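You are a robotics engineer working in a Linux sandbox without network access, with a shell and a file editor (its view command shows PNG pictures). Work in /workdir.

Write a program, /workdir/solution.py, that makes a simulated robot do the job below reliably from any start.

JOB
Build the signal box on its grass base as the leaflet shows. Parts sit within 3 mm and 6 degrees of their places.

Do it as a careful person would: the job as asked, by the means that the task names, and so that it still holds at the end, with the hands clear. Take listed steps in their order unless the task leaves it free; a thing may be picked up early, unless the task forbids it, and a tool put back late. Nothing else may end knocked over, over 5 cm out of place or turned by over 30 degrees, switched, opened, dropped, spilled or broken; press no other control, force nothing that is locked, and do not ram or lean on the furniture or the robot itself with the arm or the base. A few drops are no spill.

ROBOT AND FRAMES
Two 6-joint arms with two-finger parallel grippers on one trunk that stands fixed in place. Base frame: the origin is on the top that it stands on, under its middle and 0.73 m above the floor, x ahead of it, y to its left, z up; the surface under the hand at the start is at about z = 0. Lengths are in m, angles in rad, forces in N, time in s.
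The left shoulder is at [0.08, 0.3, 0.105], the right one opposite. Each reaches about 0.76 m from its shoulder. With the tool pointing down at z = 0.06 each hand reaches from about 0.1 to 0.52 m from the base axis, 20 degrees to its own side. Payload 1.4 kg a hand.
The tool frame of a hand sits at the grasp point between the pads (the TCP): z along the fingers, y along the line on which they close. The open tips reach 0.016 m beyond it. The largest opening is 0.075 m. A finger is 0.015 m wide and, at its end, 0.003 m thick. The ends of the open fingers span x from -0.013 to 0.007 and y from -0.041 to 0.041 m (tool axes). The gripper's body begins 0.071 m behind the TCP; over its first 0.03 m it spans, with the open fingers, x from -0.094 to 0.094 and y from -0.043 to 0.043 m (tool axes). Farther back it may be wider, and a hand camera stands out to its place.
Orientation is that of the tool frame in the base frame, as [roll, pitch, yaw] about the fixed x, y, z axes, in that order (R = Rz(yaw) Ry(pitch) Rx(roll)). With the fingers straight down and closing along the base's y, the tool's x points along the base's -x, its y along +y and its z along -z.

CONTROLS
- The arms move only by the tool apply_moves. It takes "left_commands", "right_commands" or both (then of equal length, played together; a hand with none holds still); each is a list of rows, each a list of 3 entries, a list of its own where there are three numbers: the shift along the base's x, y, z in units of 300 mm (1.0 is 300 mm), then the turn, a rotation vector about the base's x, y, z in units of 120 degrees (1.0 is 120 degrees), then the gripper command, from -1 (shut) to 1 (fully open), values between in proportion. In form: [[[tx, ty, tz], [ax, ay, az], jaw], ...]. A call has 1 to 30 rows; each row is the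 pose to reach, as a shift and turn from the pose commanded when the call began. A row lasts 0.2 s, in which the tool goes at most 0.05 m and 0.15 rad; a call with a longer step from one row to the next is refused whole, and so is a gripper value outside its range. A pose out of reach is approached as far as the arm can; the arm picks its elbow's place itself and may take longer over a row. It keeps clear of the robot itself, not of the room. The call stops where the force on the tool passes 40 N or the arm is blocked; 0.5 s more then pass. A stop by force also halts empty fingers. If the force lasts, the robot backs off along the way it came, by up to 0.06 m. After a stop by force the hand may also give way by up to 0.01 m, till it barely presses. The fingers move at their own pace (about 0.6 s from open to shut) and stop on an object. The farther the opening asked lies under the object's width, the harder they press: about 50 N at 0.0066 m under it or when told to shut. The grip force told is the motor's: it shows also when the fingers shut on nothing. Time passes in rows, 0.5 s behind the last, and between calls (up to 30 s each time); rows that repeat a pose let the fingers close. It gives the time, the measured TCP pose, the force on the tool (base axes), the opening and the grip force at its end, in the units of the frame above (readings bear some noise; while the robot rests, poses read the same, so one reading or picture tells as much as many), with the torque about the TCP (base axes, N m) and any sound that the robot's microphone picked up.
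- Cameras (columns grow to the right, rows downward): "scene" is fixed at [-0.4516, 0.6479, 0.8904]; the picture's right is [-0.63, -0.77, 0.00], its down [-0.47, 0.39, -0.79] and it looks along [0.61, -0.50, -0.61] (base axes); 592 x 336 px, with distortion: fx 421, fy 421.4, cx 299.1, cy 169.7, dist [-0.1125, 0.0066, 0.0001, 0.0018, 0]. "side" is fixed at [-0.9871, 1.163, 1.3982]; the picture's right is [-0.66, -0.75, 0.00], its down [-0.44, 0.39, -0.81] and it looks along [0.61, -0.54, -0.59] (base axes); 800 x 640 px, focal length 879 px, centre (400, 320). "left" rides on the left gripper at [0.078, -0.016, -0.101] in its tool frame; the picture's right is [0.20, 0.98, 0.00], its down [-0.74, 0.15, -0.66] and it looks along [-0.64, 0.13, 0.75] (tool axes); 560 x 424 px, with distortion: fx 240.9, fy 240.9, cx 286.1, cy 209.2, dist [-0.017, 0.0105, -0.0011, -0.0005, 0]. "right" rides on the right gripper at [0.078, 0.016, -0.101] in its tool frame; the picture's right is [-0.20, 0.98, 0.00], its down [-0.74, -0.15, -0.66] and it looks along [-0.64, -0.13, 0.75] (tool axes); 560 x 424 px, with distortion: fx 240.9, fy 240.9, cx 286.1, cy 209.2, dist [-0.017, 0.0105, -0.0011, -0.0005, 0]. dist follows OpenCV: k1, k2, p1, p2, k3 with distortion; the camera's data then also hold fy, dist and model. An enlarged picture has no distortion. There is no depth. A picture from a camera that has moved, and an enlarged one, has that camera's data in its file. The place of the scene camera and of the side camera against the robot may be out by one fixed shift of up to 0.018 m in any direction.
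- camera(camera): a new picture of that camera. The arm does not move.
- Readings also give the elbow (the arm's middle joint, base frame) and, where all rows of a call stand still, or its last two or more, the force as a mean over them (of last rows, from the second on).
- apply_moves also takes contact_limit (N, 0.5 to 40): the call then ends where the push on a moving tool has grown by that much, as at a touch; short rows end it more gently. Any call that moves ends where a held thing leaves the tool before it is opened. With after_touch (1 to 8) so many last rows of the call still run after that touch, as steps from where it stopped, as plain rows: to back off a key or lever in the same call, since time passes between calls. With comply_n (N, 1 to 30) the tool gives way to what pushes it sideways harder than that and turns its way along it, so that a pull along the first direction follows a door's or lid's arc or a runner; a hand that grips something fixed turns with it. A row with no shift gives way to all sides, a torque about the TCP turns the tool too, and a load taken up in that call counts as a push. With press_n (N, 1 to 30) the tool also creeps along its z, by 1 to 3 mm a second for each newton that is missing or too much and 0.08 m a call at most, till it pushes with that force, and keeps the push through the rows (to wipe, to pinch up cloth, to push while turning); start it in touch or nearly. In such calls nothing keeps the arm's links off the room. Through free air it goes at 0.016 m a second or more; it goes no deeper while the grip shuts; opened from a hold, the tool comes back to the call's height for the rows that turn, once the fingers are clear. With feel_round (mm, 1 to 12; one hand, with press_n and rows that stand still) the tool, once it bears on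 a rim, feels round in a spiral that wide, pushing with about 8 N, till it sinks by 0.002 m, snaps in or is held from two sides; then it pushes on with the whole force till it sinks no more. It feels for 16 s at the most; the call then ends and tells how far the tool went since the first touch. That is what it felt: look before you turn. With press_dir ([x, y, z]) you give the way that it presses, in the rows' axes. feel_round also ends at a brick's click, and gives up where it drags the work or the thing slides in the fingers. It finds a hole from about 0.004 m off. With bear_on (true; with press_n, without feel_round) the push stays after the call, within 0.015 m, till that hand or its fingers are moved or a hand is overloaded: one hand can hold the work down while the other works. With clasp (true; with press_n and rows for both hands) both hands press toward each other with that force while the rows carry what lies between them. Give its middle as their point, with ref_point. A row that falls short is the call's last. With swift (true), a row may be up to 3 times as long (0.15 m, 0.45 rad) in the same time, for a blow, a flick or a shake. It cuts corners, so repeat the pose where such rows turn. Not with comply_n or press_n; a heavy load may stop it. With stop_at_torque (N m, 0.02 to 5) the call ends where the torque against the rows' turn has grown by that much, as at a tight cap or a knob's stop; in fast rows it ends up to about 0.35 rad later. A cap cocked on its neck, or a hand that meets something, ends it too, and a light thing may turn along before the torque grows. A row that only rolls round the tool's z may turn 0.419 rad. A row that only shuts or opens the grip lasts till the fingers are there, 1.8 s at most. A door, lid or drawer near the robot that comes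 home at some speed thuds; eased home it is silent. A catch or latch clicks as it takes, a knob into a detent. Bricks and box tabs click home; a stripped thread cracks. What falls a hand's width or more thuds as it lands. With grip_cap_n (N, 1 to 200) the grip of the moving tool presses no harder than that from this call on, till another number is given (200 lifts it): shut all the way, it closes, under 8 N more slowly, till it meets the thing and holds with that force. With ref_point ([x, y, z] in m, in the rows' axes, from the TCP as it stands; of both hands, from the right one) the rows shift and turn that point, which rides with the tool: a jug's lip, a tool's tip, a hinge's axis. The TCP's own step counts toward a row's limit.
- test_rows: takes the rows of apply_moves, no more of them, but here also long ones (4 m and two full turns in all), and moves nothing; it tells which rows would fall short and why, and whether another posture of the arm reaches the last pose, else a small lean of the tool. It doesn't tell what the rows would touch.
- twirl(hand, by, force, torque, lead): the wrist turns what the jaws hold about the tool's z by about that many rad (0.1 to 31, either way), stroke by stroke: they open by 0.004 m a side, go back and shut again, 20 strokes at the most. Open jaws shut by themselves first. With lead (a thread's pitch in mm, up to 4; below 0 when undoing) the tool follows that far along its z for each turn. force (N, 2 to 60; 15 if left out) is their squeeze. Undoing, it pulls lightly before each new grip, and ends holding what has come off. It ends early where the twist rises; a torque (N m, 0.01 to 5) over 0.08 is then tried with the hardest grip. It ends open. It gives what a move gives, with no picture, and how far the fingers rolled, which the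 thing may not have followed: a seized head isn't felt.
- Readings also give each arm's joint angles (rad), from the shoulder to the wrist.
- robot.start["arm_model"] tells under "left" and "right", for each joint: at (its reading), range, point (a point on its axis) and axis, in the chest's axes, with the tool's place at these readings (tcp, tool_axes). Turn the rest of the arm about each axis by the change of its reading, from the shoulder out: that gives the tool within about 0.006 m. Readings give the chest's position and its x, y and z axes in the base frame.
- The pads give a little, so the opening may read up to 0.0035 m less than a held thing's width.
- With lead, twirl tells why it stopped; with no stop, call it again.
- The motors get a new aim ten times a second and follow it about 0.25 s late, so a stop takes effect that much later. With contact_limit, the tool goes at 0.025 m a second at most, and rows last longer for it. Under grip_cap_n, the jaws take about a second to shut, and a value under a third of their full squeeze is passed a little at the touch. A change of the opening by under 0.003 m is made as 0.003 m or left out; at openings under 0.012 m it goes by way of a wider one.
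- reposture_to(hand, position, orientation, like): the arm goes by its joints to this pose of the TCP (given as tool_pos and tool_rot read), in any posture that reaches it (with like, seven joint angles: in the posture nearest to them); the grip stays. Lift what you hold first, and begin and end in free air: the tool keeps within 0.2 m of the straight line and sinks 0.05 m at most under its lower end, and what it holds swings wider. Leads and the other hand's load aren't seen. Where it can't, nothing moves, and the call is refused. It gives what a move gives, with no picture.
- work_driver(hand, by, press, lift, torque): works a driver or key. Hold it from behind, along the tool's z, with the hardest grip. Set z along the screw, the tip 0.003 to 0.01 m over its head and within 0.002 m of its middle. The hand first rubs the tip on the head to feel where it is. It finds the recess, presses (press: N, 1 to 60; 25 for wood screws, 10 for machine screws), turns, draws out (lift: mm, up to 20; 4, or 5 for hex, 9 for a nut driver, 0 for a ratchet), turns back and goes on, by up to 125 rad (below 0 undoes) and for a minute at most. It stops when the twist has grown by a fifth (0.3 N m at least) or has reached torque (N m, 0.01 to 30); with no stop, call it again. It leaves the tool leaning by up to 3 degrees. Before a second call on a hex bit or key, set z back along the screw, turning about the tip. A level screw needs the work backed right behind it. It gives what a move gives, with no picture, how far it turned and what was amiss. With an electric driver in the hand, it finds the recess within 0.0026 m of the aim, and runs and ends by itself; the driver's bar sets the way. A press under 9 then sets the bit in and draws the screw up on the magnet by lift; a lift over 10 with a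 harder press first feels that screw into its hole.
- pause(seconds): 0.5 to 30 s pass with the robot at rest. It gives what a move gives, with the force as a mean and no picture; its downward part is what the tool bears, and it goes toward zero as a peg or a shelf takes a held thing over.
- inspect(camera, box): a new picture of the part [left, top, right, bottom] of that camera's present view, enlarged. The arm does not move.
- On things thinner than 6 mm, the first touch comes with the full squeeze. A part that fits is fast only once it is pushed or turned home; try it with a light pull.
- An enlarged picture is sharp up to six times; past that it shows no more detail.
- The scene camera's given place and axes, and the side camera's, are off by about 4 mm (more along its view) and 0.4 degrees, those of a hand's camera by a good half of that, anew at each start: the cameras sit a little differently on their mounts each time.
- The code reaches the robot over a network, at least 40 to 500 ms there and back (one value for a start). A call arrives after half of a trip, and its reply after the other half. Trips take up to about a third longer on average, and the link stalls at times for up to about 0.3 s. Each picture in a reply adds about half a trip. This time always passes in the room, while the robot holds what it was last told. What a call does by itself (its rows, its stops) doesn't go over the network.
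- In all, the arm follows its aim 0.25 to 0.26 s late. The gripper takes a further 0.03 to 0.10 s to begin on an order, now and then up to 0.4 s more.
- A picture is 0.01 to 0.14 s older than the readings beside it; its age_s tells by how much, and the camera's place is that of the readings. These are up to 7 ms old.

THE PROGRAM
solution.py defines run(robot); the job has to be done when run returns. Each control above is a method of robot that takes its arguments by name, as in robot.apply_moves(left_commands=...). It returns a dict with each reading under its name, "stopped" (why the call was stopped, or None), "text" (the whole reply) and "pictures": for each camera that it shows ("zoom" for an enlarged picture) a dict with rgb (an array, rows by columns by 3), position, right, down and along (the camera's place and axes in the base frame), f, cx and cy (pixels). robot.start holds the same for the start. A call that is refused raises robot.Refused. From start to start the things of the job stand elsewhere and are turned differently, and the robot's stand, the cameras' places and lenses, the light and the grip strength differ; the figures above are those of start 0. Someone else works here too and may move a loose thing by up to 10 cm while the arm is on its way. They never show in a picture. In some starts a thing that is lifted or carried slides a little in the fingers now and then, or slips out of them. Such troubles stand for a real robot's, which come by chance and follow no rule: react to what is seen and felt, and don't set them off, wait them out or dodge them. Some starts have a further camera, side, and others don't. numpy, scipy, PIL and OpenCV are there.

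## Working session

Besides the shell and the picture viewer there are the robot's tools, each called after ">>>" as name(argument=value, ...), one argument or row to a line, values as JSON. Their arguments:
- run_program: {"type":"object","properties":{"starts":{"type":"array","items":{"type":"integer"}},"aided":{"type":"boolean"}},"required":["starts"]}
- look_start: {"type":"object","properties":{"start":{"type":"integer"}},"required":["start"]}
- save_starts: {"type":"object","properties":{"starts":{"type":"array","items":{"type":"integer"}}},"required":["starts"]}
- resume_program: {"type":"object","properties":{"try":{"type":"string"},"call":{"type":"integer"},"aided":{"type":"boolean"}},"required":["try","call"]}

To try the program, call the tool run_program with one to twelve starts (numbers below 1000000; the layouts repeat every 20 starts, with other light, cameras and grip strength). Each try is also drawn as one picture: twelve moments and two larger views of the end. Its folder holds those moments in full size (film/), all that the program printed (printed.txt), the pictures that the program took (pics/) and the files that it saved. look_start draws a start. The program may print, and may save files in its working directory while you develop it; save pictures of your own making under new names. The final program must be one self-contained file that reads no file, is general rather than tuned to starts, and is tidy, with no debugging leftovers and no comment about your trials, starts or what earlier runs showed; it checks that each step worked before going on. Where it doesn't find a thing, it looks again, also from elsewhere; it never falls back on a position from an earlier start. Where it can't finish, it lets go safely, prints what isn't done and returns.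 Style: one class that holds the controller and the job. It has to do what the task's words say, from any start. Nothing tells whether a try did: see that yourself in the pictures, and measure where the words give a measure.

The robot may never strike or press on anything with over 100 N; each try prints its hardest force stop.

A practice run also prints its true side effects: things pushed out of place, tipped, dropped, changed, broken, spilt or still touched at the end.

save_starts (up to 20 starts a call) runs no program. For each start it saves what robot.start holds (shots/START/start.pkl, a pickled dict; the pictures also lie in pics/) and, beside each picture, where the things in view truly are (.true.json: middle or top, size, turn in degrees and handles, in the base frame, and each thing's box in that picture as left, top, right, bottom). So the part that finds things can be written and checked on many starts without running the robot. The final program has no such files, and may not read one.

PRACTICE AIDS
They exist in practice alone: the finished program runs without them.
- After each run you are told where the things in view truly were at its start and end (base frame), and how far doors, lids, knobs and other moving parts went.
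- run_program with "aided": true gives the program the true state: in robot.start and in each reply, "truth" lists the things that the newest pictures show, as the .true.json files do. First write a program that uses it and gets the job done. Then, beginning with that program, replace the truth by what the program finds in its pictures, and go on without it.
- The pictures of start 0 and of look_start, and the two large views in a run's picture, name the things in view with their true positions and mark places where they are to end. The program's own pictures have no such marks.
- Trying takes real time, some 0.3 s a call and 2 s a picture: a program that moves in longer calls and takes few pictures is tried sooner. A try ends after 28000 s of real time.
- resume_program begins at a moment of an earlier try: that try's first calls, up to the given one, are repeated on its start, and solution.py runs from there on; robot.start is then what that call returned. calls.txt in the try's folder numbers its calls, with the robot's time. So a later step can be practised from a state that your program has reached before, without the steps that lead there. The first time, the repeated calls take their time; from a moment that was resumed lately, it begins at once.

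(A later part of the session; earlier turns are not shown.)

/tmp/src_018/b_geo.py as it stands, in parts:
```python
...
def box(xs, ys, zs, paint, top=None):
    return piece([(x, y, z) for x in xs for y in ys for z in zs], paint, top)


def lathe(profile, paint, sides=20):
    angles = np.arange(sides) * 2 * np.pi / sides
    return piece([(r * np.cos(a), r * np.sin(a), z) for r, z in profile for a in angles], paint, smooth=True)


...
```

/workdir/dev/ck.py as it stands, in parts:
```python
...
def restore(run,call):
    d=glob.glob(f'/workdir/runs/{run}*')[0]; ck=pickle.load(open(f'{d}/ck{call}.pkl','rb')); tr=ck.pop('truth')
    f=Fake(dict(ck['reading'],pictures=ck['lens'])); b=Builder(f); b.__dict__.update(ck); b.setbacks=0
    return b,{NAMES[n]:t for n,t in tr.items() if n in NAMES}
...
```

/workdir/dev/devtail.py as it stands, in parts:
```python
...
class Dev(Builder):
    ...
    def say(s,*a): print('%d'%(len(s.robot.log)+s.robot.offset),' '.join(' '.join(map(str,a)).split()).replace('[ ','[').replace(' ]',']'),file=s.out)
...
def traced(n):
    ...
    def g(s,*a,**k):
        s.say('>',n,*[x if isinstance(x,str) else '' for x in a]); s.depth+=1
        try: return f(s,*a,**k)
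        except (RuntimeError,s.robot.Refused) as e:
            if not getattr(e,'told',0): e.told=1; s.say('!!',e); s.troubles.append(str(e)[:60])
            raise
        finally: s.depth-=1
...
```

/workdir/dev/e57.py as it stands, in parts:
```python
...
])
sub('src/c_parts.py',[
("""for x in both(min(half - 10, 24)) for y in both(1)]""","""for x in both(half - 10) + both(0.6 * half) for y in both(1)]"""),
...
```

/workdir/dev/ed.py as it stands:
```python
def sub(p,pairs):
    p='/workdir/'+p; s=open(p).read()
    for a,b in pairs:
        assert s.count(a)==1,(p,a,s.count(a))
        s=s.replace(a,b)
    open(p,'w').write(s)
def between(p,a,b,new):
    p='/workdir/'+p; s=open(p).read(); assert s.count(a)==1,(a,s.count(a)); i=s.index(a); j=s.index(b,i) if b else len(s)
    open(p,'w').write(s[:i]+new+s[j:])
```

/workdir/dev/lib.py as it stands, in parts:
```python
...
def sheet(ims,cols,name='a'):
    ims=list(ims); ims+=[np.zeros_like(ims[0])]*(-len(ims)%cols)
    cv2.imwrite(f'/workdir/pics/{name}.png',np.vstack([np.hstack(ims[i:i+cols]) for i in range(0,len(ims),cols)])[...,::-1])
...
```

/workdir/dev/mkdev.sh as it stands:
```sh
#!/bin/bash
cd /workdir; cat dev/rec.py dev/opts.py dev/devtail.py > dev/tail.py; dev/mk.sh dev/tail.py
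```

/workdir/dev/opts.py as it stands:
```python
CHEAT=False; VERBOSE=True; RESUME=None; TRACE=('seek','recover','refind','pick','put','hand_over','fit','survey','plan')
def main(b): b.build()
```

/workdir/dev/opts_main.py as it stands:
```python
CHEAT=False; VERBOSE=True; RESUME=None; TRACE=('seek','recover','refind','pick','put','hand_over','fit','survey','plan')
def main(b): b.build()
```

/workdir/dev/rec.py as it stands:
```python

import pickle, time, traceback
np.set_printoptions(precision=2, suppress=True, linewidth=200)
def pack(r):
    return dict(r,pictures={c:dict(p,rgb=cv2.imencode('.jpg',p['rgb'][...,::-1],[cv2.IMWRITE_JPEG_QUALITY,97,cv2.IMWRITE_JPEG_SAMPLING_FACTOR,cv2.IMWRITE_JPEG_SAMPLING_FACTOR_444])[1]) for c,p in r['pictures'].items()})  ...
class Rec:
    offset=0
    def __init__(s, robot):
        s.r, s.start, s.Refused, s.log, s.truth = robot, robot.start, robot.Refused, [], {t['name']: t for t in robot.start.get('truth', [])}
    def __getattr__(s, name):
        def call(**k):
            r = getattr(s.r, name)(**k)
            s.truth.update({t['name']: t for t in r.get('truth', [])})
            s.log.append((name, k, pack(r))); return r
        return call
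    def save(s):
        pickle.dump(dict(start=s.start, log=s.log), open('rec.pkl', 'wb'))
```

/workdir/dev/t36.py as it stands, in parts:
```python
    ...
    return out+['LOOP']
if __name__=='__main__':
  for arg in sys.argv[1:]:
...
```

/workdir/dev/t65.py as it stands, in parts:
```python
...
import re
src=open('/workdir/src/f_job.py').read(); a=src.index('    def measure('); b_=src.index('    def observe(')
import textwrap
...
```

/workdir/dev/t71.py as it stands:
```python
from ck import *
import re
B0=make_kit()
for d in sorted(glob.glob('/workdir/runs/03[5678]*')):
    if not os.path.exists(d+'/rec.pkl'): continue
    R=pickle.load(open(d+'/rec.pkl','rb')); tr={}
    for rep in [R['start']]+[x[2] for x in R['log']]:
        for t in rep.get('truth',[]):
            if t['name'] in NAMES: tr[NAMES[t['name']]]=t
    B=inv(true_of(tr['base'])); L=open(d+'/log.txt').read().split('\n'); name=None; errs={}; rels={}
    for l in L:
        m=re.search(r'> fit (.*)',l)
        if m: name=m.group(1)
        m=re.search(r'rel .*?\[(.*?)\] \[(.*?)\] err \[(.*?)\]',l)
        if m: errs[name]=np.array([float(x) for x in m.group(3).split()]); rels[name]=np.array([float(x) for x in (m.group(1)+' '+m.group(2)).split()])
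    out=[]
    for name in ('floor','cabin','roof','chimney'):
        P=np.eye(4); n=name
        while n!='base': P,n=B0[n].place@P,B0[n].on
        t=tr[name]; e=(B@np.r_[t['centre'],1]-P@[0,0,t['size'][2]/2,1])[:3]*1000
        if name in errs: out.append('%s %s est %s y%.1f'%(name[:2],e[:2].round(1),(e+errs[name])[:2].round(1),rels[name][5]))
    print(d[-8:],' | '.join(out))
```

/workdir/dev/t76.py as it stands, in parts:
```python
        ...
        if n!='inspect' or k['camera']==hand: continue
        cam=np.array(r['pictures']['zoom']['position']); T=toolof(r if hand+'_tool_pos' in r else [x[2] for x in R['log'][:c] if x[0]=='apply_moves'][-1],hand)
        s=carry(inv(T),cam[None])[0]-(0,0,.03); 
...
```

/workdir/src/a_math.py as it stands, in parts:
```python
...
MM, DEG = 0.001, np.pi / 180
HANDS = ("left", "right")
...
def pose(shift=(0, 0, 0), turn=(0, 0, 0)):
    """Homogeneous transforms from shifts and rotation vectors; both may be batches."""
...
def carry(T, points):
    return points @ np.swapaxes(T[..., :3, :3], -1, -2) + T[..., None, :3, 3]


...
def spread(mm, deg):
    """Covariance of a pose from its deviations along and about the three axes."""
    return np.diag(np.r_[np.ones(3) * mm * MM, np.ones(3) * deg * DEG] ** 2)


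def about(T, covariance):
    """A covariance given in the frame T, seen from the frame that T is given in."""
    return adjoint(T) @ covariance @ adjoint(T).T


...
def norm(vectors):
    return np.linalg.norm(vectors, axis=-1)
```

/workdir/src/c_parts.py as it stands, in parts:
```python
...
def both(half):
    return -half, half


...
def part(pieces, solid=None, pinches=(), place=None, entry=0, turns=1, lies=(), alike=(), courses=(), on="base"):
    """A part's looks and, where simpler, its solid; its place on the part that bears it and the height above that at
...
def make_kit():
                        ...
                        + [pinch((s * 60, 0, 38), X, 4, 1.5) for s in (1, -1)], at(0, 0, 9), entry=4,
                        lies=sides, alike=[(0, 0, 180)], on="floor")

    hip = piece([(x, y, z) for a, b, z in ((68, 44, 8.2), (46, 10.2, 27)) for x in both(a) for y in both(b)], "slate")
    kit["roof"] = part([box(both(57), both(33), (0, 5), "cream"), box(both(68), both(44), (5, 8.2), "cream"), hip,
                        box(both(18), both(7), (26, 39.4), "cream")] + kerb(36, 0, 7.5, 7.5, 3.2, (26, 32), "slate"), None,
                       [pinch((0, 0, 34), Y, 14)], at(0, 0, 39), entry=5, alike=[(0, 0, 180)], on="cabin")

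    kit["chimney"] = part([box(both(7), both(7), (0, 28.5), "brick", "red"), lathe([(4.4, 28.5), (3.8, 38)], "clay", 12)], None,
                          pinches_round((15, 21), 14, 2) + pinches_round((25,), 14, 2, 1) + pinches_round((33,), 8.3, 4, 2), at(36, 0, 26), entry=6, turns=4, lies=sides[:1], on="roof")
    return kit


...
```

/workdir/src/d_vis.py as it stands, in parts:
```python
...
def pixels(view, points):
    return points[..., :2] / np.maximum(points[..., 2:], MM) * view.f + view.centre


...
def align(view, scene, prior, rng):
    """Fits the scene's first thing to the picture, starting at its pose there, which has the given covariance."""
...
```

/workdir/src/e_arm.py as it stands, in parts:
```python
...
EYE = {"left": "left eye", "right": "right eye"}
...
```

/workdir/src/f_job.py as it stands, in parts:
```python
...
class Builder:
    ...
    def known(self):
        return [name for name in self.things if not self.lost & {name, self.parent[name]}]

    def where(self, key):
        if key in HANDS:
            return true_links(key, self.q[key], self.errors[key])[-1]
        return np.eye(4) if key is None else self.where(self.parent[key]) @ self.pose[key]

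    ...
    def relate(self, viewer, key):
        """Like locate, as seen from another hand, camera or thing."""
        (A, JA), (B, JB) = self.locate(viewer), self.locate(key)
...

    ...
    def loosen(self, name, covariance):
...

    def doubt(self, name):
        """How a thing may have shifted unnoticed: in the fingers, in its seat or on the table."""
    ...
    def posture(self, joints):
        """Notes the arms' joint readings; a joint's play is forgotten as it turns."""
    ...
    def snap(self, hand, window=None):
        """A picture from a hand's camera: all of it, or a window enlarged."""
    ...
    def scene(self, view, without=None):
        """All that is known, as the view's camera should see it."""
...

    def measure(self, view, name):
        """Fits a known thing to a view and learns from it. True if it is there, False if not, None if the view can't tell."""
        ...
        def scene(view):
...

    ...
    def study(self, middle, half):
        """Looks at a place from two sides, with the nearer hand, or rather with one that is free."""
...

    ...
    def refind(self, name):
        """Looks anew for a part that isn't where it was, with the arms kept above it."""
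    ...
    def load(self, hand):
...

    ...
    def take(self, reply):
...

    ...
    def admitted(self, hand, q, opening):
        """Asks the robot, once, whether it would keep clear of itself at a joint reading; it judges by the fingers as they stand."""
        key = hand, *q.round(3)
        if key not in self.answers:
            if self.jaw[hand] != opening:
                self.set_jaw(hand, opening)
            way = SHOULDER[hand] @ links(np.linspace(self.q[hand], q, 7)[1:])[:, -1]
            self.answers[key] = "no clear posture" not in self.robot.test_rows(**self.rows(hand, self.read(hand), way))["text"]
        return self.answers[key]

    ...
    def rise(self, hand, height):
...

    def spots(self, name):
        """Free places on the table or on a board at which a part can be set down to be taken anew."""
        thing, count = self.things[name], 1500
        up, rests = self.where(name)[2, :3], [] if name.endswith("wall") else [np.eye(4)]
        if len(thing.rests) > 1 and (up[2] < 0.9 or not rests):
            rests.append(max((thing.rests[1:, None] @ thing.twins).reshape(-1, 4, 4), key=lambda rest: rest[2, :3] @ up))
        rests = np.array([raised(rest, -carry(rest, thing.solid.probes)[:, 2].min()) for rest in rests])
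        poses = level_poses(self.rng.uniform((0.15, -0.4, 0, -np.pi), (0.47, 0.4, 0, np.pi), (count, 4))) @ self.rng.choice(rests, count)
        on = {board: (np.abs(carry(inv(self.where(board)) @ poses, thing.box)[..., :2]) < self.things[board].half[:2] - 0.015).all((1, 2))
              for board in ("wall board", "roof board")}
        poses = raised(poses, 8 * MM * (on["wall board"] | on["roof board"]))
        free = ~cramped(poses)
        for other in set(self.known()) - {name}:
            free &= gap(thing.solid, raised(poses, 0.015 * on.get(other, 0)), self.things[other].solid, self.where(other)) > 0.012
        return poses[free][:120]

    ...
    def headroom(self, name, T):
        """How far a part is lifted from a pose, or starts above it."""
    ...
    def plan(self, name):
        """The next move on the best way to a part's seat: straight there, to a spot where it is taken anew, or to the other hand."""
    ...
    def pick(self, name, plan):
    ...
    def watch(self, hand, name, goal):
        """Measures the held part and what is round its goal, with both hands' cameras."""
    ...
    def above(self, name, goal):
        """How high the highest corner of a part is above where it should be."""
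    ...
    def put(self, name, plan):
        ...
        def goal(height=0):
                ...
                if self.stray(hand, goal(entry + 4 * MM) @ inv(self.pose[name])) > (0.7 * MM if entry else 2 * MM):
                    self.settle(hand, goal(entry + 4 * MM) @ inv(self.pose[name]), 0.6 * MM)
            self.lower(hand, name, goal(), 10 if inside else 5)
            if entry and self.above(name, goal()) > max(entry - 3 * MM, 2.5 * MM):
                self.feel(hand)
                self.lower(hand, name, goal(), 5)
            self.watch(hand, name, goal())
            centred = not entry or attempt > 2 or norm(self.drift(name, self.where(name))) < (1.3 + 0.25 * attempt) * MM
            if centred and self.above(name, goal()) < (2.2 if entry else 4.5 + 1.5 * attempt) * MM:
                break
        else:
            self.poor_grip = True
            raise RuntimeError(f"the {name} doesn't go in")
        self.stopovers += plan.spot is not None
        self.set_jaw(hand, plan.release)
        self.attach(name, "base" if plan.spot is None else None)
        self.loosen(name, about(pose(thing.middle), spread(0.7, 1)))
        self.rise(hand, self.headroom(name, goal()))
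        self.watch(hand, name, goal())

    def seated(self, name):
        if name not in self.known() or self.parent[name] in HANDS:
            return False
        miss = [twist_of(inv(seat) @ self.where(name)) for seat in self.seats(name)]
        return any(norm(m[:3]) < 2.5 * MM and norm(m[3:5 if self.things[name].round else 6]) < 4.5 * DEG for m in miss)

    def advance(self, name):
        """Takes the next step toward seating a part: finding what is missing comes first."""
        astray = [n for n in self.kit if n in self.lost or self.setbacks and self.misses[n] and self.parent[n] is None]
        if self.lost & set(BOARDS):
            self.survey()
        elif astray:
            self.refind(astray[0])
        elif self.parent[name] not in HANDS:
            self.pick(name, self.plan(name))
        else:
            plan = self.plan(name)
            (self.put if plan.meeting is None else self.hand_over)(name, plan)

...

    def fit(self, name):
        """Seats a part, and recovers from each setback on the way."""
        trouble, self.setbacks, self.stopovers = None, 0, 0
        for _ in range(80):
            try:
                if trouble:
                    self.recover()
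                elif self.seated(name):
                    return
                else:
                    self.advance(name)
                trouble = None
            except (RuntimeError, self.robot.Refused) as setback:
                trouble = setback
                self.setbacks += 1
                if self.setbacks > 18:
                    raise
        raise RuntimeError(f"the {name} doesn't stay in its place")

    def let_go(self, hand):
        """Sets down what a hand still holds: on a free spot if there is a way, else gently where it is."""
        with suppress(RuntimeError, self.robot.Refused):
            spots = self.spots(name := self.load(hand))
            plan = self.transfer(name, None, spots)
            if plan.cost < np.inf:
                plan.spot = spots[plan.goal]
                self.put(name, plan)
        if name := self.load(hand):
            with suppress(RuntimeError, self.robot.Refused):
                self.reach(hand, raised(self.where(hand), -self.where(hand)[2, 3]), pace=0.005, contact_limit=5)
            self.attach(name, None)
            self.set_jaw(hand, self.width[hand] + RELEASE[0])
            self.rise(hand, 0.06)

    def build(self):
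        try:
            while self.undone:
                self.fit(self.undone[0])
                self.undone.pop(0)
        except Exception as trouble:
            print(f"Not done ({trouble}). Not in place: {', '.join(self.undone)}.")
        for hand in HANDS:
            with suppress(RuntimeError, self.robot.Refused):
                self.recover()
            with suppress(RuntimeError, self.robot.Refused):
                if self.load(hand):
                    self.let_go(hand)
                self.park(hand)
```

```bash
cd /workdir; python3 - <<'EOF'
import sys; sys.path.insert(0,'dev')
from ed import *
sub('src/f_job.py',[
("""            if centred and self.above(name, goal()) < (2.2 if entry else 4.5 + 1.5 * attempt) * MM:
""","""            if centred and self.above(name, goal()) < (min((2.2 + 0.5 * attempt) * MM, entry - 1.5 * MM) if entry else (4.5 + 1.5 * attempt) * MM):
"""),
("""        self.rise(hand, self.headroom(name, goal()))
        self.watch(hand, name, goal())
""","""        self.rise(hand, max(self.headroom(name, goal()), 0.055))
        self.watch(hand, name, goal())
"""),
("norm(m[:3]) < 2.5 * MM and","norm(m[:3] * (1, 1, 0.8)) < 2.5 * MM and"),
("""    def advance(self, name):
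""","""    def suspects(self):
        \"\"\"The finished parts that pictures keep failing to show, apart from those shut in by the cabin.\"\"\"
        shut_in = () if "cabin" in self.undone else ("stove", "levers")
        return [name for name in list(self.kit)[1:] if self.misses[name] > 5 and name not in (*self.undone, *shut_in)]

    def review(self, name):
        \"\"\"Looks at a finished part from all round; if it is gone from its place, it is to be done again.\"\"\"
        self.views, self.misses[name], verdicts = [], 0, []
        for _ in range(3):
            self.study(carry(self.where(name), self.things[name].middle[None])[0], 0.06)
        for view in self.views:
            self.posture(view.q)
            if self.measure(view, "base"):
                verdicts.append(self.measure(view, name))
        self.take({})
        if verdicts.count(False) > 1 + 3 * verdicts.count(True):
            self.undone = [other for other in self.kit if other in (name, *self.undone)]
            self.refind(name)

    def advance(self, name):
"""),
("""        elif self.parent[name] not in HANDS:
            self.pick(name, self.plan(name))
""","""        elif busy := [hand for hand in HANDS if self.load(hand) not in (None, name)]:
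            self.let_go(busy[0])
        elif self.parent[name] not in HANDS:
            self.pick(name, self.plan(name))
"""),
("""    def fit(self, name):
        \"\"\"Seats a part, and recovers from each setback on the way.\"\"\"
""","""    def fit(self):
        \"\"\"Seats the first part that isn't in place, and recovers from each setback on the way.\"\"\"
"""),
("""                elif self.seated(name):
                    return
                else:
                    self.advance(name)
""","""                elif suspects := self.suspects():
                    self.review(suspects[0])
                elif self.seated(self.undone[0]):
                    return
                else:
                    self.advance(self.undone[0])
"""),
("""raise RuntimeError(f"the {name} doesn't stay in its place")""","""raise RuntimeError(f"the {self.undone[0]} doesn't stay in its place")"""),
("self.fit(self.undone[0])","self.fit()"),
])
sub('dev/devtail.py',[("s.say('>',n,*[x if isinstance(x,str) else '' for x in a])","s.say('>',n,*[x if isinstance(x,str) else '' for x in a],s.undone[0] if n=='fit' else '')")])
EOF
sed -i "s/TRACE=('seek'/TRACE=('review','let_go','seek'/" dev/opts.py dev/opts_main.py; sed -i "s/RESUME=None/RESUME=('040_start238',218)/" dev/opts.py; ls runs/040_start238/ck21*; dev/mkdev.sh
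```

```text
runs/040_start238/ck218.pkl
1937 solution.py
```

>>> resume_program(
  try="040_start238",
  call=218,
  aided=true,
)

```text
start 238: the program ran to its end; ended at 1707 s after 559 calls; force stops 0; side effects: none; picture: runs/041_start238/film.png
truly, at the start (base frame, m): signal box base middle [0.239, 0.122, 0.035], turned -180.0 degrees; brick staircase middle [0.401, -0.244, 0.047], turned -89.0 degrees; window wall middle [0.389, 0.487, 0.035], turned -90.0 degrees; long plain wall middle [0.442, 0.487, 0.035], turned -90.0 degrees; door wall middle [0.414, 0.393, 0.035], turned 0.0 degrees; short plain wall middle [0.414, 0.343, 0.035], turned 0.0 degrees; cabin floor middle [0.262, 0.477, 0.025], turned -87.0 degrees; lever frame middle [0.312, 0.357, 0.023], turned -96.0 degrees; iron stove middle [0.132, 0.392, 0.017], turned -22.0 degrees; glazed cabin middle [0.405, -0.114, 0.03], turned -92.0 degrees; slate roof middle [0.271, -0.119, 0.028], turned -31.0 degrees; brick chimney middle [0.451, -0.207, 0.027], turned 61.0 degrees; water butt middle [0.107, -0.093, 0.013], turned -15.0 degrees; signal box roof board middle [0.33, -0.157, 0.013], turned -89.0 degrees; signal box wall board middle [0.334, 0.435, 0.013], turned -90.0 degrees; green plug middle [0.264, 0.904, 0.007], turned -90.0 degrees
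truly, at the end (base frame, m): signal box base middle [0.239, 0.122, 0.035], turned -180.0 degrees; brick staircase middle [0.16, 0.131, 0.055], turned -180.0 degrees; window wall middle [0.238, 0.153, 0.043], turned -180.0 degrees; long plain wall middle [0.239, 0.091, 0.043], turned -180.0 degrees; door wall middle [0.294, 0.123, 0.043], turned -90.0 degrees; short plain wall middle [0.183, 0.122, 0.043], turned -90.0 degrees; cabin floor middle [0.238, 0.122, 0.082], turned 180.0 degrees; lever frame middle [0.246, 0.14, 0.093], turned -1.0 degrees; iron stove middle [0.203, 0.108, 0.095], turned 145.0 degrees; glazed cabin middle [0.238, 0.123, 0.096], turned 180.0 degrees; slate roof middle [0.238, 0.123, 0.133], turned -180.0 degrees; brick chimney middle [0.202, 0.123, 0.158], turned 90.0 degrees; water butt middle [0.32, 0.145, 0.029], turned -75.0 degrees; signal box wall board middle [0.334, 0.435, 0.013], turned -90.0 degrees; signal box roof board middle [0.33, -0.157, 0.013], turned -89.0 degrees; signal box leaflet middle [0.611, 0.206, 0.133], turned -90.0 degrees
cpu 90 OK (1.8, 0, 0, 'butt') ['the short wall is not where it was']
```

```bash
cd /workdir; grep -v "study\|settle\|obs\|reach" runs/041_start238/log.txt | cut -c1-140 | head -70
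```

```text
218 > fit short wall
218 > review stairs
235 > refind stairs
247 search stairs 0.78 [2. -1. 1. -0. -1.]
247 > seek
247 > let_go left
251 > plan stairs
251 plan stairs right cost 3.7 seat [8. 32. 81.] dir [0. -0.26 -0.97] w 0.005 1.1s
251 > pick stairs
263 > plan stairs
263 plan stairs right cost 0.2 seat [9. 32. 81.] dir [0. -0.26 -0.97] w 0.005 0.0s
263 > put stairs
267 !! the short wall is not where it was
267 > recover
267 > refind short wall
282 search short wall 0.95 [0. 2. 1. -0. 0.]
282 > seek
296 ends short wall [3.011, 0.611, -0.626, 0.73]
296 > plan stairs
296 plan stairs right cost 0.2 seat [8. 32. 81.] dir [0. -0.26 -0.97] w 0.005 0.0s
296 > put stairs
303 rel - Pbo [-2.4 -1.2 71.3] [-1. -0.4 0.3] err [1. 1.5 2.3] tilt 1
307 rel - Pbo [0.2 0.6 9.1] [0.1 0. -0.] err [0.9 1.5 2.1] tilt 0
310 rel - Pbo [0.5 1.1 1.9] [0. -0. -0.] err [1.2 1.1 1.9] tilt 0
314 rel - Pbo [0.4 0.9 2.1] [-0.2 -0.1 -0.1] err [1. 1.1 2.1] tilt 0
314 > fit short wall
314 > plan short wall
314 plan short wall left cost 1.5 seat [-2. 0. 52.] dir [0.13 0. -0.99] w 0.005 1.4s
314 > pick short wall
326 > plan short wall
326 plan short wall left cost 0.6 seat [-2. 1. 53.] dir [0.13 -0. -0.99] w 0.005 0.0s
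326 > put short wall
333 rel Pbo Pbo [0.4 -1.4 76.7] [-0. -0.1 -0.4] err [0.8 0.3 1.7] tilt 0
336 rel Pbo Pbo [0. -0.9 57.9] [-0.2 0. -0.3] err [0.3 0. 1.9] tilt 1
343 rel Pbo Pbo [0.3 -0.6 1.2] [-0.1 -0.1 -0.1] err [1. 0.3 1.2] tilt 0
347 rel Pbo Pbo [-0.1 -0.8 0.9] [-0.5 0.4 0.] err [1. 0.1 0.9] tilt 0
347 > fit long wall
347 > plan long wall
347 plan long wall left cost 0.1 seat [-2. 0. 39.] dir [0.13 0. -0.99] w 0.005 0.2s
347 > pick long wall
360 > plan long wall
360 plan long wall left cost 0.0 seat [-1. -0. 38.] dir [0.13 0. -0.99] w 0.005 0.0s
360 > put long wall
368 rel Pbo Pbo [-0.7 2.4 72.8] [0.6 -2.6 1.2] err [-0.1 0.3 0.8] tilt 2
372 rel Pbo Pbo [-0.9 -0.1 56.7] [-0. 0. -0.1] err [-0.1 0.4 0.7] tilt 0
380 rel bo Pbo [-0.6 0.3 0.7] [0.2 0.1 -0.2] err [0.6 0.2 0.7] tilt 0
384 rel Pbo Pbo [-0. 0.6 0.6] [0.8 0. -0.3] err [0. 0.1 0.6] tilt 0
384 > fit door wall
384 > plan door wall
384 plan door wall left cost 0.3 seat [2. 0. 52.] dir [-0.13 0. -0.99] w 0.005 0.4s
384 > pick door wall
396 > plan door wall
396 plan door wall left cost 0.1 seat [2. -0. 51.] dir [-0.13 0. -0.99] w 0.005 0.0s
396 > put door wall
404 rel Pbo Pbo [-1.6 4.6 77.6] [1. 0.5 0.9] err [-0.3 0.4 1.6] tilt 1
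407 rel Pbo Pbo [0.2 1.1 56.9] [0.2 0.2 0.] err [-0.4 0.8 1.9] tilt 1
414 rel Pbo Pbo [-0.3 0.5 1.2] [0.2 0. -0.3] err [-0.1 1.2 1.2] tilt 1
418 rel Pbo Pbo [0.4 0.1 0.9] [0.1 -0.4 -0.] err [-0.4 0.8 0.9] tilt 0
418 > fit window wall
418 > plan window wall
418 plan window wall left cost 0.1 seat [1. 0. 39.] dir [0. 0. -1.] w 0.005 0.3s
418 > pick window wall
431 > plan window wall
431 plan window wall left cost 0.0 seat [2. -0. 39.] dir [-0. 0. -1.] w 0.005 0.0s
431 > put window wall
438 rel Pbo Pbo [2.7 -1.3 77.1] [-0.6 0.3 0.6] err [-0.2 0.6 1.1] tilt 0
442 rel Pbo Pbo [0.5 -0.2 57.8] [-0.2 0.2 -0.2] err [-0.4 0.5 0.8] tilt 0
448 rel Pbo Pbo [0.6 0.7 1.2] [0.2 -0.1 -0.2] err [0.6 0.3 1.2] tilt 1
452 rel Pbo Pbo [0.4 0.3 0.8] [-0.6 -0.1 0.] err [-0.6 0.2 0.8] tilt 0
452 > fit floor
```

```bash
cd /workdir; python3 - <<'EOF'
import sys; sys.path.insert(0,'dev')
from ed import *
sub('src/f_job.py',[
('''    def spots(self, name):
        """Free places on the table or on a board at which a part can be set down to be taken anew."""''','''    def spots(self, name, on_edge=False):
        """Free places on the table or on a board at which a part can be set down; a wall stands on its edge only if asked."""'''),
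('[] if name.endswith("wall") else [np.eye(4)]','[] if name.endswith("wall") and not on_edge else [np.eye(4)]'),
("spots = self.spots(name := self.load(hand))","spots = self.spots(name := self.load(hand), on_edge=True)"),
])
EOF
cp dev/opts_main.py dev/opts.py; cd dev; sed -i "s#runs/03\[5678\]\*#runs/'+sys.argv[1]+'*#" t71.py; python3 t71.py 039; python3 t71.py 040; for r in 040_start221 039_start227; do awk '/> fit roof/,/END/' ../runs/$r/log.txt | grep "rel\|> fit\|FEEL" | cut -c1-100 | tail -24; done
```

```text
start227 fl [-0.4  0.9] est [-0.9  0.3] y0.1 | ca [-1.3  0.6] est [-0.9  0.6] y0.2 | ro [-1.3  0.6] est [-1.1  0.2] y0.1 | ch [-2.2  1.2] est [-2.   0.7] y0.2
start228 fl [0.8 0.6] est [1.1 0.6] y0.3 | ca [-0.6  0.8] est [-0.2  0.9] y0.1 | ro [-0.6  0.8] est [0.  0.6] y0.1 | ch [-0.8  0.3] est [0.1 0.6] y0.1
start230 fl [-0.6  1.3] est [-0.7  1.3] y-0.3 | ca [-0. -0.] est [ 0.9 -0.1] y0.1 | ro [-0.9  0.3] est [-0.8  0.4] y0.1 | ch [-0.9  0.6] est [-0.4  0.2] y0.2
start231 fl [-0.3  0.9] est [-0.5  0.7] y0.1 | ca [-1.3  0.6] est [-0.9  0.4] y0.0 | ro [-0.3  0.9] est [-0.5  1.5] y-0.0 | ch [-0.6  1.6] est [0.1 1.6] y0.3
start234 fl [-0.  0.] est [ 0.2 -0.8] y0.8 | ca [-0.1 -1.4] est [-0.2 -0.8] y-0.1 | ro [ 0.7 -0.8] est [ 1.4 -0.9] y0.1 | ch [ 0.1 -0.4] est [ 0.4 -0.1] y0.0
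start236 fl [ 0.8 -1.1] est [ 0.8 -1.2] y0.0 | ca [ 1.  -0.2] est [1.7 0.6] y-0.0 | ro [ 1.  -0.2] est [ 0.9 -0.3] y-0.0 | ch [ 1.3 -0.8] est [ 1.1 -0.6] y-0.3
start221 fl [1.  0.1] est [0.6 0.4] y-0.1 | ca [ 1.1 -0.9] est [ 1.2 -1.2] y-0.0 | ro [ 2.1 -0.8] est [ 1.5 -0.8] y0.2 | ch [ 2.3 -1.7] est [1.5 0. ] y0.1
start233 fl [-0.  1.] est [0.2 0.7] y0.1 | ca [-1.  1.] est [-0.9  1.2] y-0.1 | ro [-1.  1.] est [-1.3  0.9] y0.2 | ch [-1.  2.] est [-0.8  1.1] y0.3
start235 fl [0. 0.] est [-0.3  1. ] y0.0 | ca [0. 0.] est [0. 0.] y0.2 | ro [1.  0.2] est [0.2 1.2] y0.0 | ch [ 0.5 -0.3] est [0.3 0.7] y-0.0
start237 fl [0. 0.] est [-0.4 -0.4] y-0.1 | ca [-1. -0.] est [-0.9 -0.5] y-0.1 | ro [0. 0.] est [ 0.2 -0.1] y-0.2 | ch [-1.  -0.8] est [-1.   0.1] y0.1
start238 
start239 fl [0. 1.] est [0.2 0.6] y0.2 | ca [-1.  1.] est [-0.5  0.7] y-0.3 | ro [-1.  1.] est [-0.7  0.9] y0.2 | ch [-1.  1.] est [-0.6  0.4] y-0.3
2014 rel Pbo P [-9.7 -214.9 -35.3] [0.6 -0.1 -64.9] err [1.8 -1.4 1.6] tilt 1
2019 rel P P [-10.8 -214.5 -103.8] [0.3 -0. -66.1] err [1.7 -0.8 1.2] tilt 0
2022 rel P P [-10.8 -214.7 -105.] [0.1 0.1 -66.2] err [1.7 -1. 1.] tilt 0
2026 rel P P [-11.3 -214.7 -104.8] [-0.2 0. -66.2] err [1.4 -1. 1.2] tilt 0
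2128 rel Pbo P [-3.6 -0. 51.9] [0.8 0.3 -0.4] err [-0.4 -0.3 0.7] tilt 1
2132 rel Pbo Pb [0.3 0.4 7.9] [-0.3 -0.1 0.3] err [0.4 0.2 1.7] tilt 1
2139 rel Pbo Pb [0.6 -0.7 0.7] [-0.1 -0.3 0.1] err [-0.5 -0.1 1.5] tilt 0
2143 rel Pbo Pb [0.5 -0.6 -0.1] [-0. -0.1 0.2] err [-0.6 -0. 0.7] tilt 0
2143 > fit chimney
2161 rel o Po [-1.5 -3.4 73.2] [-6.8 1.2 -0.8] err [0.5 0.9 0.8] tilt 1
2169 rel Po Po [5.1 0.2 33.9] [-2.1 -1.2 0.3] err [-0.3 0.3 0.7] tilt 7
2174 rel Po Po [0.1 0.7 10.8] [-0. 0. 0.2] err [0.4 -0.9 1.6] tilt 9
2177 FEEL [-1.94 0.02 -7.56] None time: 2408.5 left_tool_pos: [0.3198, 0.2517, 0.1569] left_tool_rot
2180 rel o o [-0.8 -2.1 0.2] [-0.8 0.6 0.1] err [-0.8 0.4 0.9] tilt 8
2186 rel Po Po [0.3 1.3 8.2] [0.7 -0.2 0.2] err [0.3 -0.3 0.9] tilt 9
2190 FEEL [-2.56 0.59 -8.28] None time: 2451.9 left_tool_pos: [0.3198, 0.2518, 0.1569] left_tool_rot
2193 rel Po o [-0.1 -3.3 -0.7] [-0.5 0.3 -0.1] err [-0.3 1.7 -0.] tilt 7
2199 rel Po Po [-0.6 1.2 10.] [0.2 0.1 0.1] err [-0. 0.4 0.8] tilt 8
2205 FEEL [-1.85 -0.78 -8.42] None time: 2502.3 left_tool_pos: [0.3198, 0.2518, 0.1569] left_tool_ro
2208 rel Po o [0.2 -2.8 -0.8] [-0.6 0.2 0.6] err [-0.6 1.1 -0.1] tilt 7
2214 rel Po Po [0.4 2. 9.4] [0.2 -0. 0.] err [0. -0.4 1.1] tilt 8
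2217 FEEL [0.16 0.8 -5.88] stopped in row 2 (right hand): it sank and bears again, or is held from t
2220 rel o o [-0.9 -1.6 0.2] [-1. 0.5 0.1] err [-0.5 -0.4 -0.2] tilt 7
2224 rel Po Po [-0.7 -0.6 -1.] [-0.7 -0. 0.1] err [-0.8 1.7 -0.3] tilt 0
1654 > fit roof
1672 rel Pbo P [0.1 -2.5 50.] [-0.2 0.7 -0.1] err [0.4 0.4 0.7] tilt 1
1676 rel Pbo P [1. -1. 9.3] [-0. -0.1 -0.3] err [0.5 0.7 1.] tilt 0
1682 rel Pbo P [0.2 -0.1 -0.] [0.1 0.2 -0.] err [0.2 0.6 0.8] tilt 0
1686 rel Pbo Pb [-0.2 -0.2 -0.3] [-0. 0.1 0.1] err [0.2 -0.4 0.5] tilt 0
1686 > fit chimney
1703 rel Po o [0.9 4.7 69.6] [3.1 0.9 -0.7] err [0.9 -0.5 1.] tilt 2
1706 rel Po Po [0.3 0.7 10.6] [0.1 0.7 0.2] err [0.1 0. 1.1] tilt 2
1713 rel Po o [-0.5 -0.9 0.8] [-0.8 0.6 0.4] err [0.3 -0.6 1.4] tilt 2
1718 rel Po Po [-0.8 1.2 9.6] [0. 0.3 0.] err [1. -0.4 1.3] tilt 2
1723 rel Po o [-0.3 -0.6 0.8] [-0.6 0.8 0.4] err [0.2 -0.7 1.4] tilt 2
1727 rel Po Po [0. -1.2 0.1] [0.1 0.2 0.2] err [0.2 -0.5 0.7] tilt 0
```

```bash
cd /workdir; awk '/> fit chimney/,/END/' runs/040_start221/log.txt | cut -c1-120 | head -16; cd dev; M=$(grep "> put chimney" ../runs/040_start221/log.txt | cut -d' ' -f1 | head -1); python3 rm.py 040_start221 $M 2175 2158 2173 2174 2>&1 | grep -v "^    \(long\|floor\|stairs\|window\|stove\|lev\|cabin\|door\|butt\|short\)" | cut -c1-150 | tail -30
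```

```text
2143 > fit chimney
2143 > plan chimney
2143 plan chimney right cost 4.3 seat [0. 5. 31.] dir [0. -0.5 -0.87] w 0.014 0.5s
2143 > pick chimney
2150 settle 1 0.8
2152 reach z 36.9 [-0.3 1.8 0.3] F [0.2 0.5 0.4] op 23.1
2153 reach z 31.9 [-0.3 1.2 -0.8] F [0. -0.3 0.5] op 23.1
2155 > plan chimney
2155 plan chimney right cost 0.9 seat [0. 5. 30.] dir [0. -0.5 -0.87] w 0.014 0.0s
2155 > put chimney
2161 rel o Po [-1.5 -3.4 73.2] [-6.8 1.2 -0.8] err [0.5 0.9 0.8] tilt 1
2161 > plan chimney
2161 plan chimney right cost 1.8 seat [0. 5. 31.] dir [0. -0.4 -0.92] w 0.014 0.0s
2161 > put chimney
2169 rel Po Po [5.1 0.2 33.9] [-2.1 -1.2 0.3] err [-0.3 0.3 0.7] tilt 7
2172 settle 3 0.4
2157 right None q [ 0.89  0.6   0.31  1.75  0.32 -0.44]
    roof True ['0.92/235'] step [ 0.2 -0.3 -0.1] [-0.  0.  0.]  held err [0.5 0.7 0.3]
    chimney True ['0.62/46', '0.60/48'] step [ 0.2 -1.1  0.7] [-0.6 -0.1 -0.1]  held err [0.3 1.6 1. ]
2158 right [116, 0, 536, 318] q [ 0.89  0.6   0.31  1.75  0.32 -0.44]
    roof True ['0.95/269'] step [ 0.  -0.1 -0. ] [0. 0. 0.]  held err [0.4 1.6 0.9]
    chimney True ['0.60/63', '0.66/61'] step [-0.  -0.3 -0.1] [-0.3  0.1  0. ]  held err [0.4 1.8 0.8]
2160 left [317, 0, 536, 165] q [ 0.19  0.27  1.77  1.26 -1.27 -1.18]
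    roof True ['0.95/309'] step [0.1 0.2 0.6] [-0.1  0.1  0.1]  held err [-0.1  1.2  1.5]
2161 right [97, 0, 462, 277] q [ 0.89  0.6   0.31  1.75  0.32 -0.44]
    roof True ['0.94/272'] step [ 0.  -0.1  0.1] [0. 0. 0.]  held err [0.3 1.  1.5]
    chimney True ['0.65/44', '0.79/49'] step [-0.2 -1.9 -0.6] [-5.8  0.1  0.3]  held err [0.5 0.9 0.8]
2164 right None q [ 0.91  0.66  0.36  1.77  0.3  -0.45]
    roof True ['0.90/364'] step [ 0.2 -0.1  0.1] [-0. -0. -0.]  held err [0.  1.3 0.1]
    chimney True ['0.65/47', '0.62/48'] step [ 0. -0. -0.] [-0. -0.  0.]  held err [0.  1.3 0.1]
2165 right [108, 0, 528, 318] q [ 0.91  0.66  0.36  1.77  0.3  -0.45]
    roof True ['0.91/409'] step [ 0.1 -0.1  0.1] [-0.  0. -0.]  held err [-0.   1.4  0.1]
    chimney True ['0.64/63', '0.77/65'] step [-0.  -0.2 -0.1] [-1.   0.   0.1]  held err [-0.   1.3 -0. ]
2168 left [275, 0, 487, 160] q [ 0.52  0.08  2.18  1.22 -1.41 -1.25]
    roof True ['0.95/294'] step [0.1 0.  0.4] [-0.1  0.1  0. ]  held err [-0.5  1.8 -0. ]
    chimney True ['0.58/67', '0.67/74'] step [0.2 0.7 0.7] [-0.3  0.1 -0. ]  held err [-0.6  1.   0.6]
2169 right [131, 46, 421, 266] q [ 0.91  0.66  0.36  1.77  0.3  -0.45]
    roof True ['0.98/283'] step [ 0.  -0.1  0. ] [0. 0. 0.]  held err [-0.3  0.5  0.6]
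    chimney True ['0.57/78', '0.69/77'] step [0. 0. 0.] [ 0.  -0.   0.1]  held err [-0.3  0.5  0.6]
2173 left [278, 9, 462, 148] q [ 0.52  0.08  2.18  1.22 -1.41 -1.25]
    roof True ['0.97/257'] step [-0.   0.   0.1] [-0.  0.  0.]  held err [-0.1 -0.   1.4]
    chimney True ['0.66/70'] step [-0.   0.2  0.3] [-0.1 -0.  -0. ]  held err [-0.1 -0.2  1.7]
2174 right [151, 72, 409, 267] q [ 0.92  0.63  0.5   1.67  0.25 -0.46]
    roof True ['0.95/193'] step [ 0.1 -0.2  0.1] [-0. -0. -0.]  held err [ 0.4 -0.7  1.5]
    chimney True ['0.52/80', '0.60/81'] step [0. 0. 0.] [-0.  -0.1  0. ]  held err [ 0.4 -0.7  1.5]
```

View /workdir/pics/a.png

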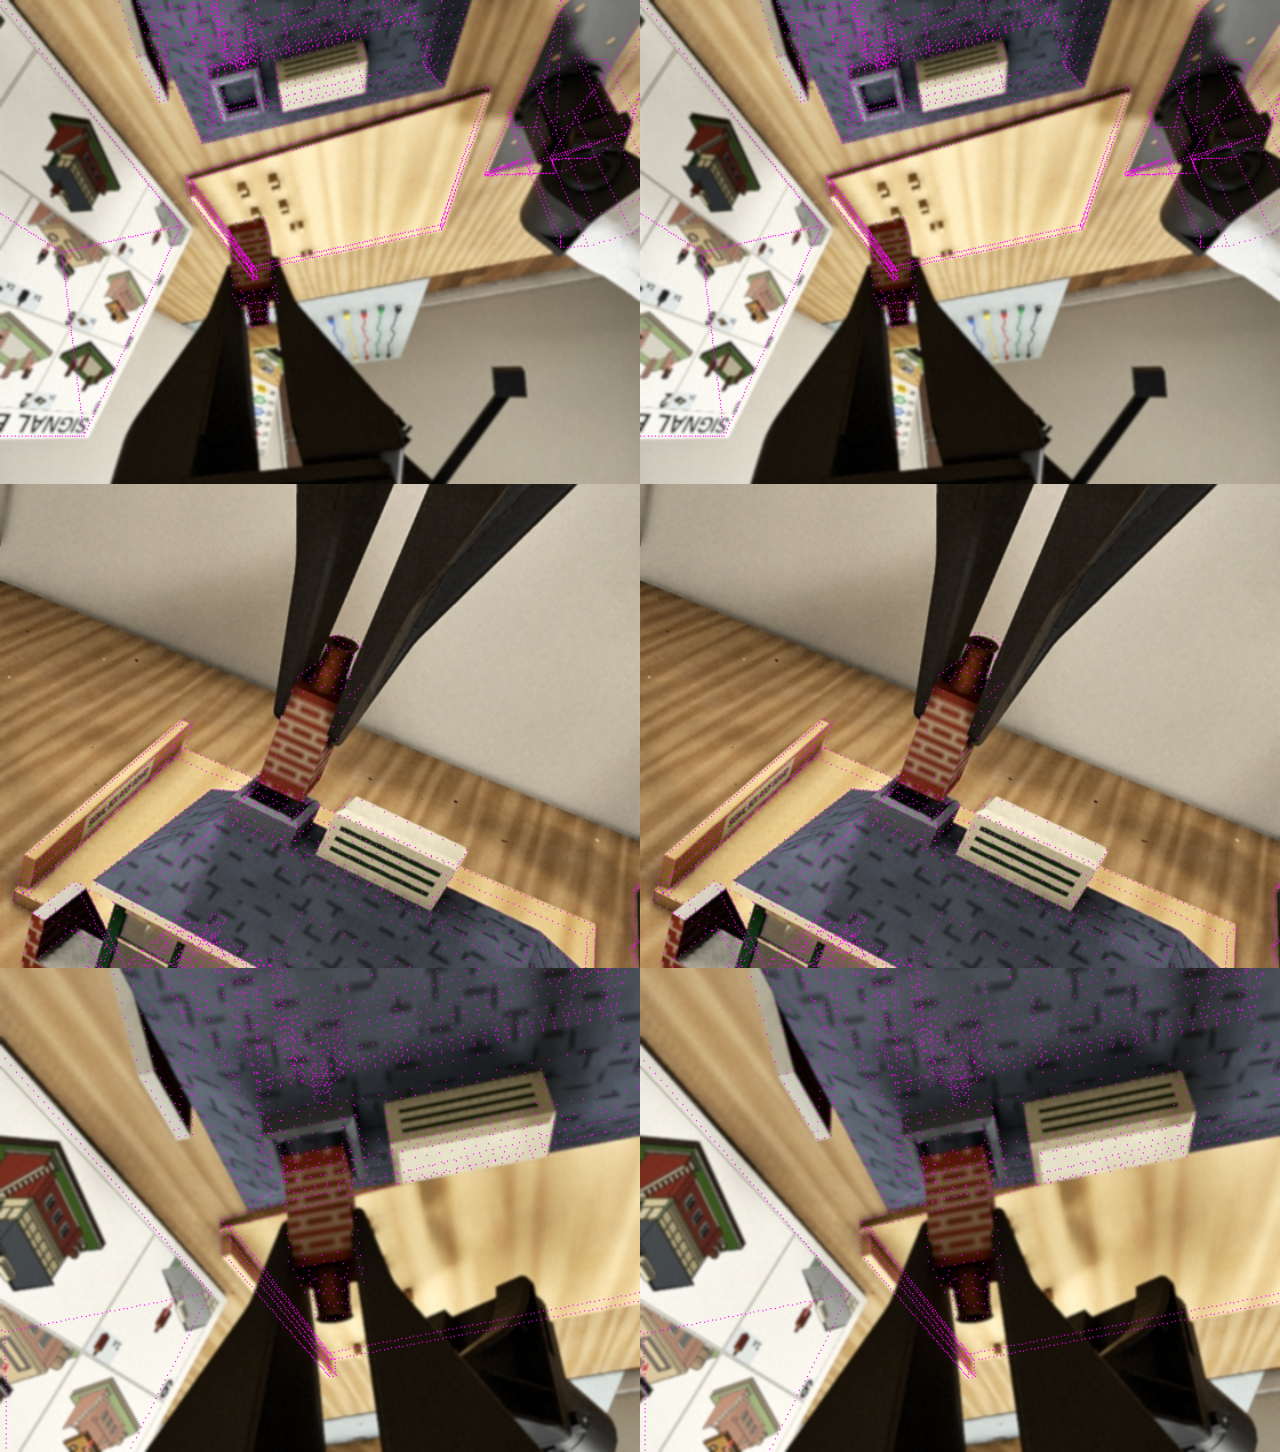

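```bash
cd /workdir/dev; cat > t77.py <<'EOF'
from ck import *
import re
def replay(run,name,upto):
    R=rec(run); d=glob.glob(f'/workdir/runs/{run}*')[0]; L=[l.split() for l in open(d+'/log.txt')]
    M=[int(l[0]) for l in L if l[1:]==['>','put']+name.split()][-1]; b,tr=restore(run,M); b.loosen(name,.04*b.doubt(name)); end=[int(x[0]) for x in L if x[1]=='rel' and int(x[0])>M][upto]; V=[]
    for i in range(M,end):
        n,k,r=R['log'][i]
        if n=='apply_moves': b.take(r)
        elif n!='test_rows':
            b.robot.camera=b.robot.inspect=lambda **k:r; v=b.snap(k['camera'],k.get('box'))
            for x in filter(b.kit.__contains__,b.known()): b.measure(v,x)
            V.append((v,b.relate(EYE[v.hand],name)[0],b.scene(v,name)))
    return b,V
if __name__=='__main__':
  ims=[]; name=sys.argv[1]
  for run in sys.argv[2:]:
    b,V=replay(run,name,1)
    for v,T,sc in V[-2:]:
        f=align(v,[(b.kit[name],T)]+sc,about(pose(b.kit[name].middle),spread(1,2)),b.rng); T=f.pose
        c=pixels(v,carry(T,b.kit[name].middle[None]))[0]; h=norm(b.kit[name].half)*v.f/T[2,3]*1.1; s=200/h
        A=np.array([[s,0,200-s*c[0]],[0,s,200-s*c[1]]]); im=cv2.warpAffine((255*(v.image/255)**.7).astype('u1'),A,(400,400),flags=cv2.INTER_CUBIC)
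        for p,ok,ct in zip(f.edge.px,f.fits,f.edge.contrast): cv2.circle(im,tuple((A@np.r_[p,1]).round().astype(int).tolist()),1,(0,255,0) if ok else (255,0,255) if ct else (0,128,255),-1)
        cv2.putText(im,'%.2f'%f.quality,(4,20),0,.7,(0,255,255),2); ims.append(im)
  sheet(ims,4)
EOF
python3 t77.py chimney 040_start221 040_start239 040_start235 039_start234 2>&1 | tail -5
```

```text
(no output)
```

View /workdir/pics/a.png

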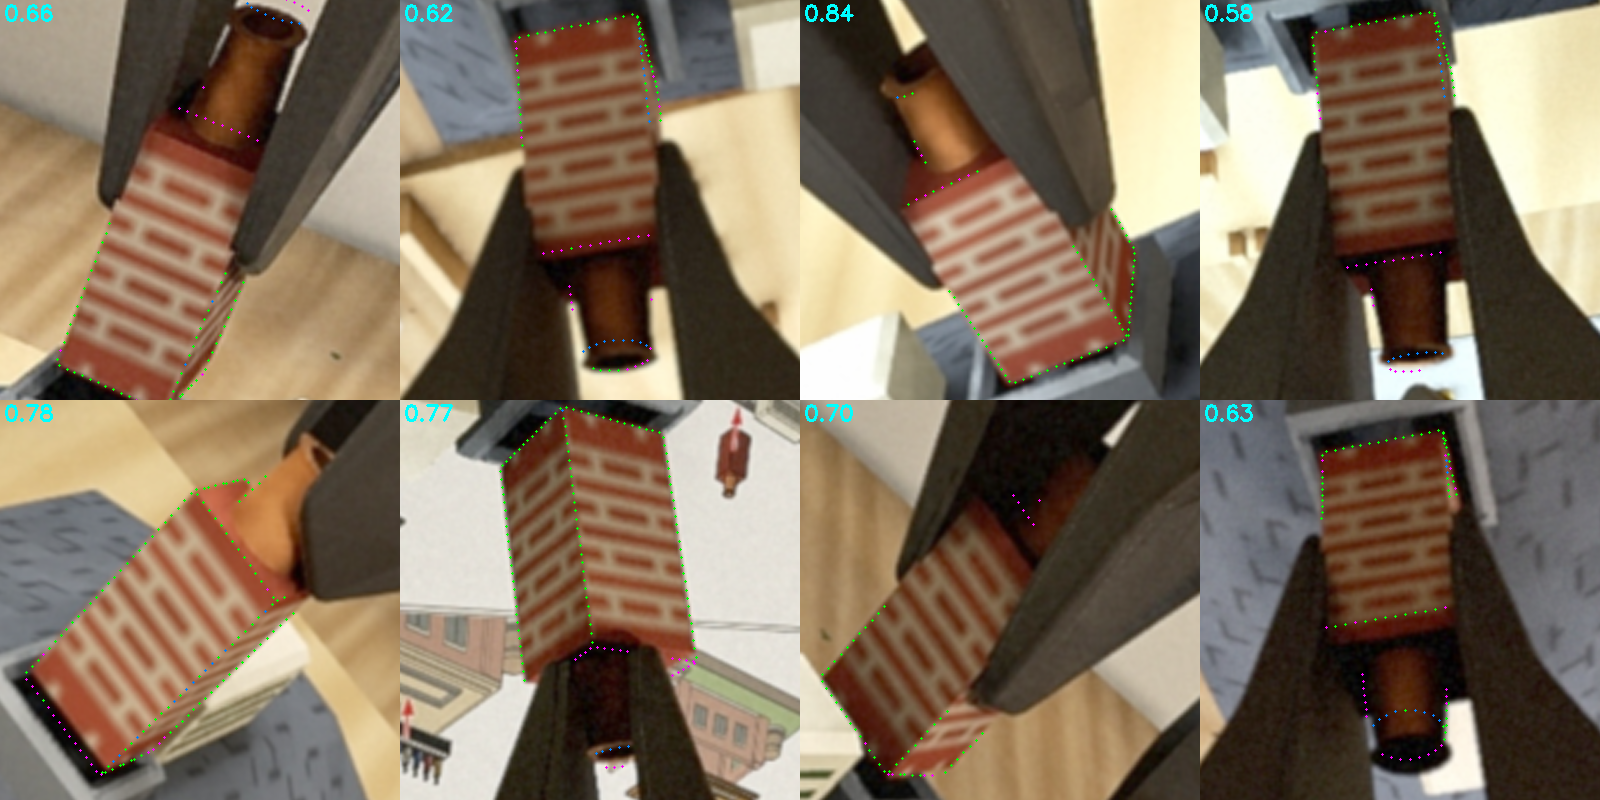

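```bash
cd /workdir/dev; cat > t78.py <<'EOF'
from t77 import *
VS=[]
for run in '040_start221 040_start239 040_start235 039_start234 039_start230 039_start231 038_start226 038_start222 040_start233'.split():
    b,V=replay(run,'chimney',-1 if 0 else 1); VS+=V[-4:]
    R=None
    d=glob.glob(f'/workdir/runs/{run}*')[0]
pickle.dump(0,open('/tmp/x','wb'))
def q(h,prof,top,w=7):
    th=part([box(both(w), both(w), (0, h), "brick", top), lathe(prof, "clay", 12)]); Q=[]; rng=np.random.default_rng(0)
    for v,T,sc in VS:
        f=align(v,[(th,T)]+sc,about(pose(th.middle),spread(1,2)),rng)
        if f and f.edge.contrast.sum()>25: Q.append((f.quality,f.fits.sum()))
    return np.mean(Q,0)
for h in (27,28,28.5,29): print(h,q(h,[(4.4,h),(3.8,38)],'red'),flush=True)
for r0,r1 in ((4,3.4),(4,3.7),(3.7,3.3),(3.6,3.6)): print(r0,r1,q(28,[(r0,28),(r1,38)],'red'),flush=True)
print('brick top',q(28,[(4,28),(3.4,38)],None))
for w in (6.8,7.2): print(w,q(28,[(4,28),(3.4,38)],'red',w))
EOF
python3 t78.py 2>&1 | tail -12
```

```text
27 [ 0.75 75.03]
28 [ 0.75 76.91]
28.5 [ 0.73 74.71]
29 [ 0.72 73.03]
4 3.4 [ 0.73 75.49]
4 3.7 [ 0.73 75.17]
3.7 3.3 [ 0.72 75.46]
3.6 3.6 [ 0.73 75.69]
brick top [ 0.77 80.09]
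6.8 [ 0.67 68.94]
7.2 [ 0.73 74.2 ]
```

```bash
cd /workdir; python3 - <<'EOF'
import sys; sys.path.insert(0,'dev')
from ed import *
sub('src/c_parts.py',[('(0, 28.5), "brick", "red"), lathe([(4.4, 28.5), (3.8, 38)]','(0, 28), "brick", "red"), lathe([(4.3, 28), (3.7, 38)]')])
EOF
cat dev/opts.py; dev/mkdev.sh
```

```text
CHEAT=False; VERBOSE=True; RESUME=None; TRACE=('review','let_go','seek','recover','refind','pick','put','hand_over','fit','survey','plan')
def main(b): b.build()
1937 solution.py
```

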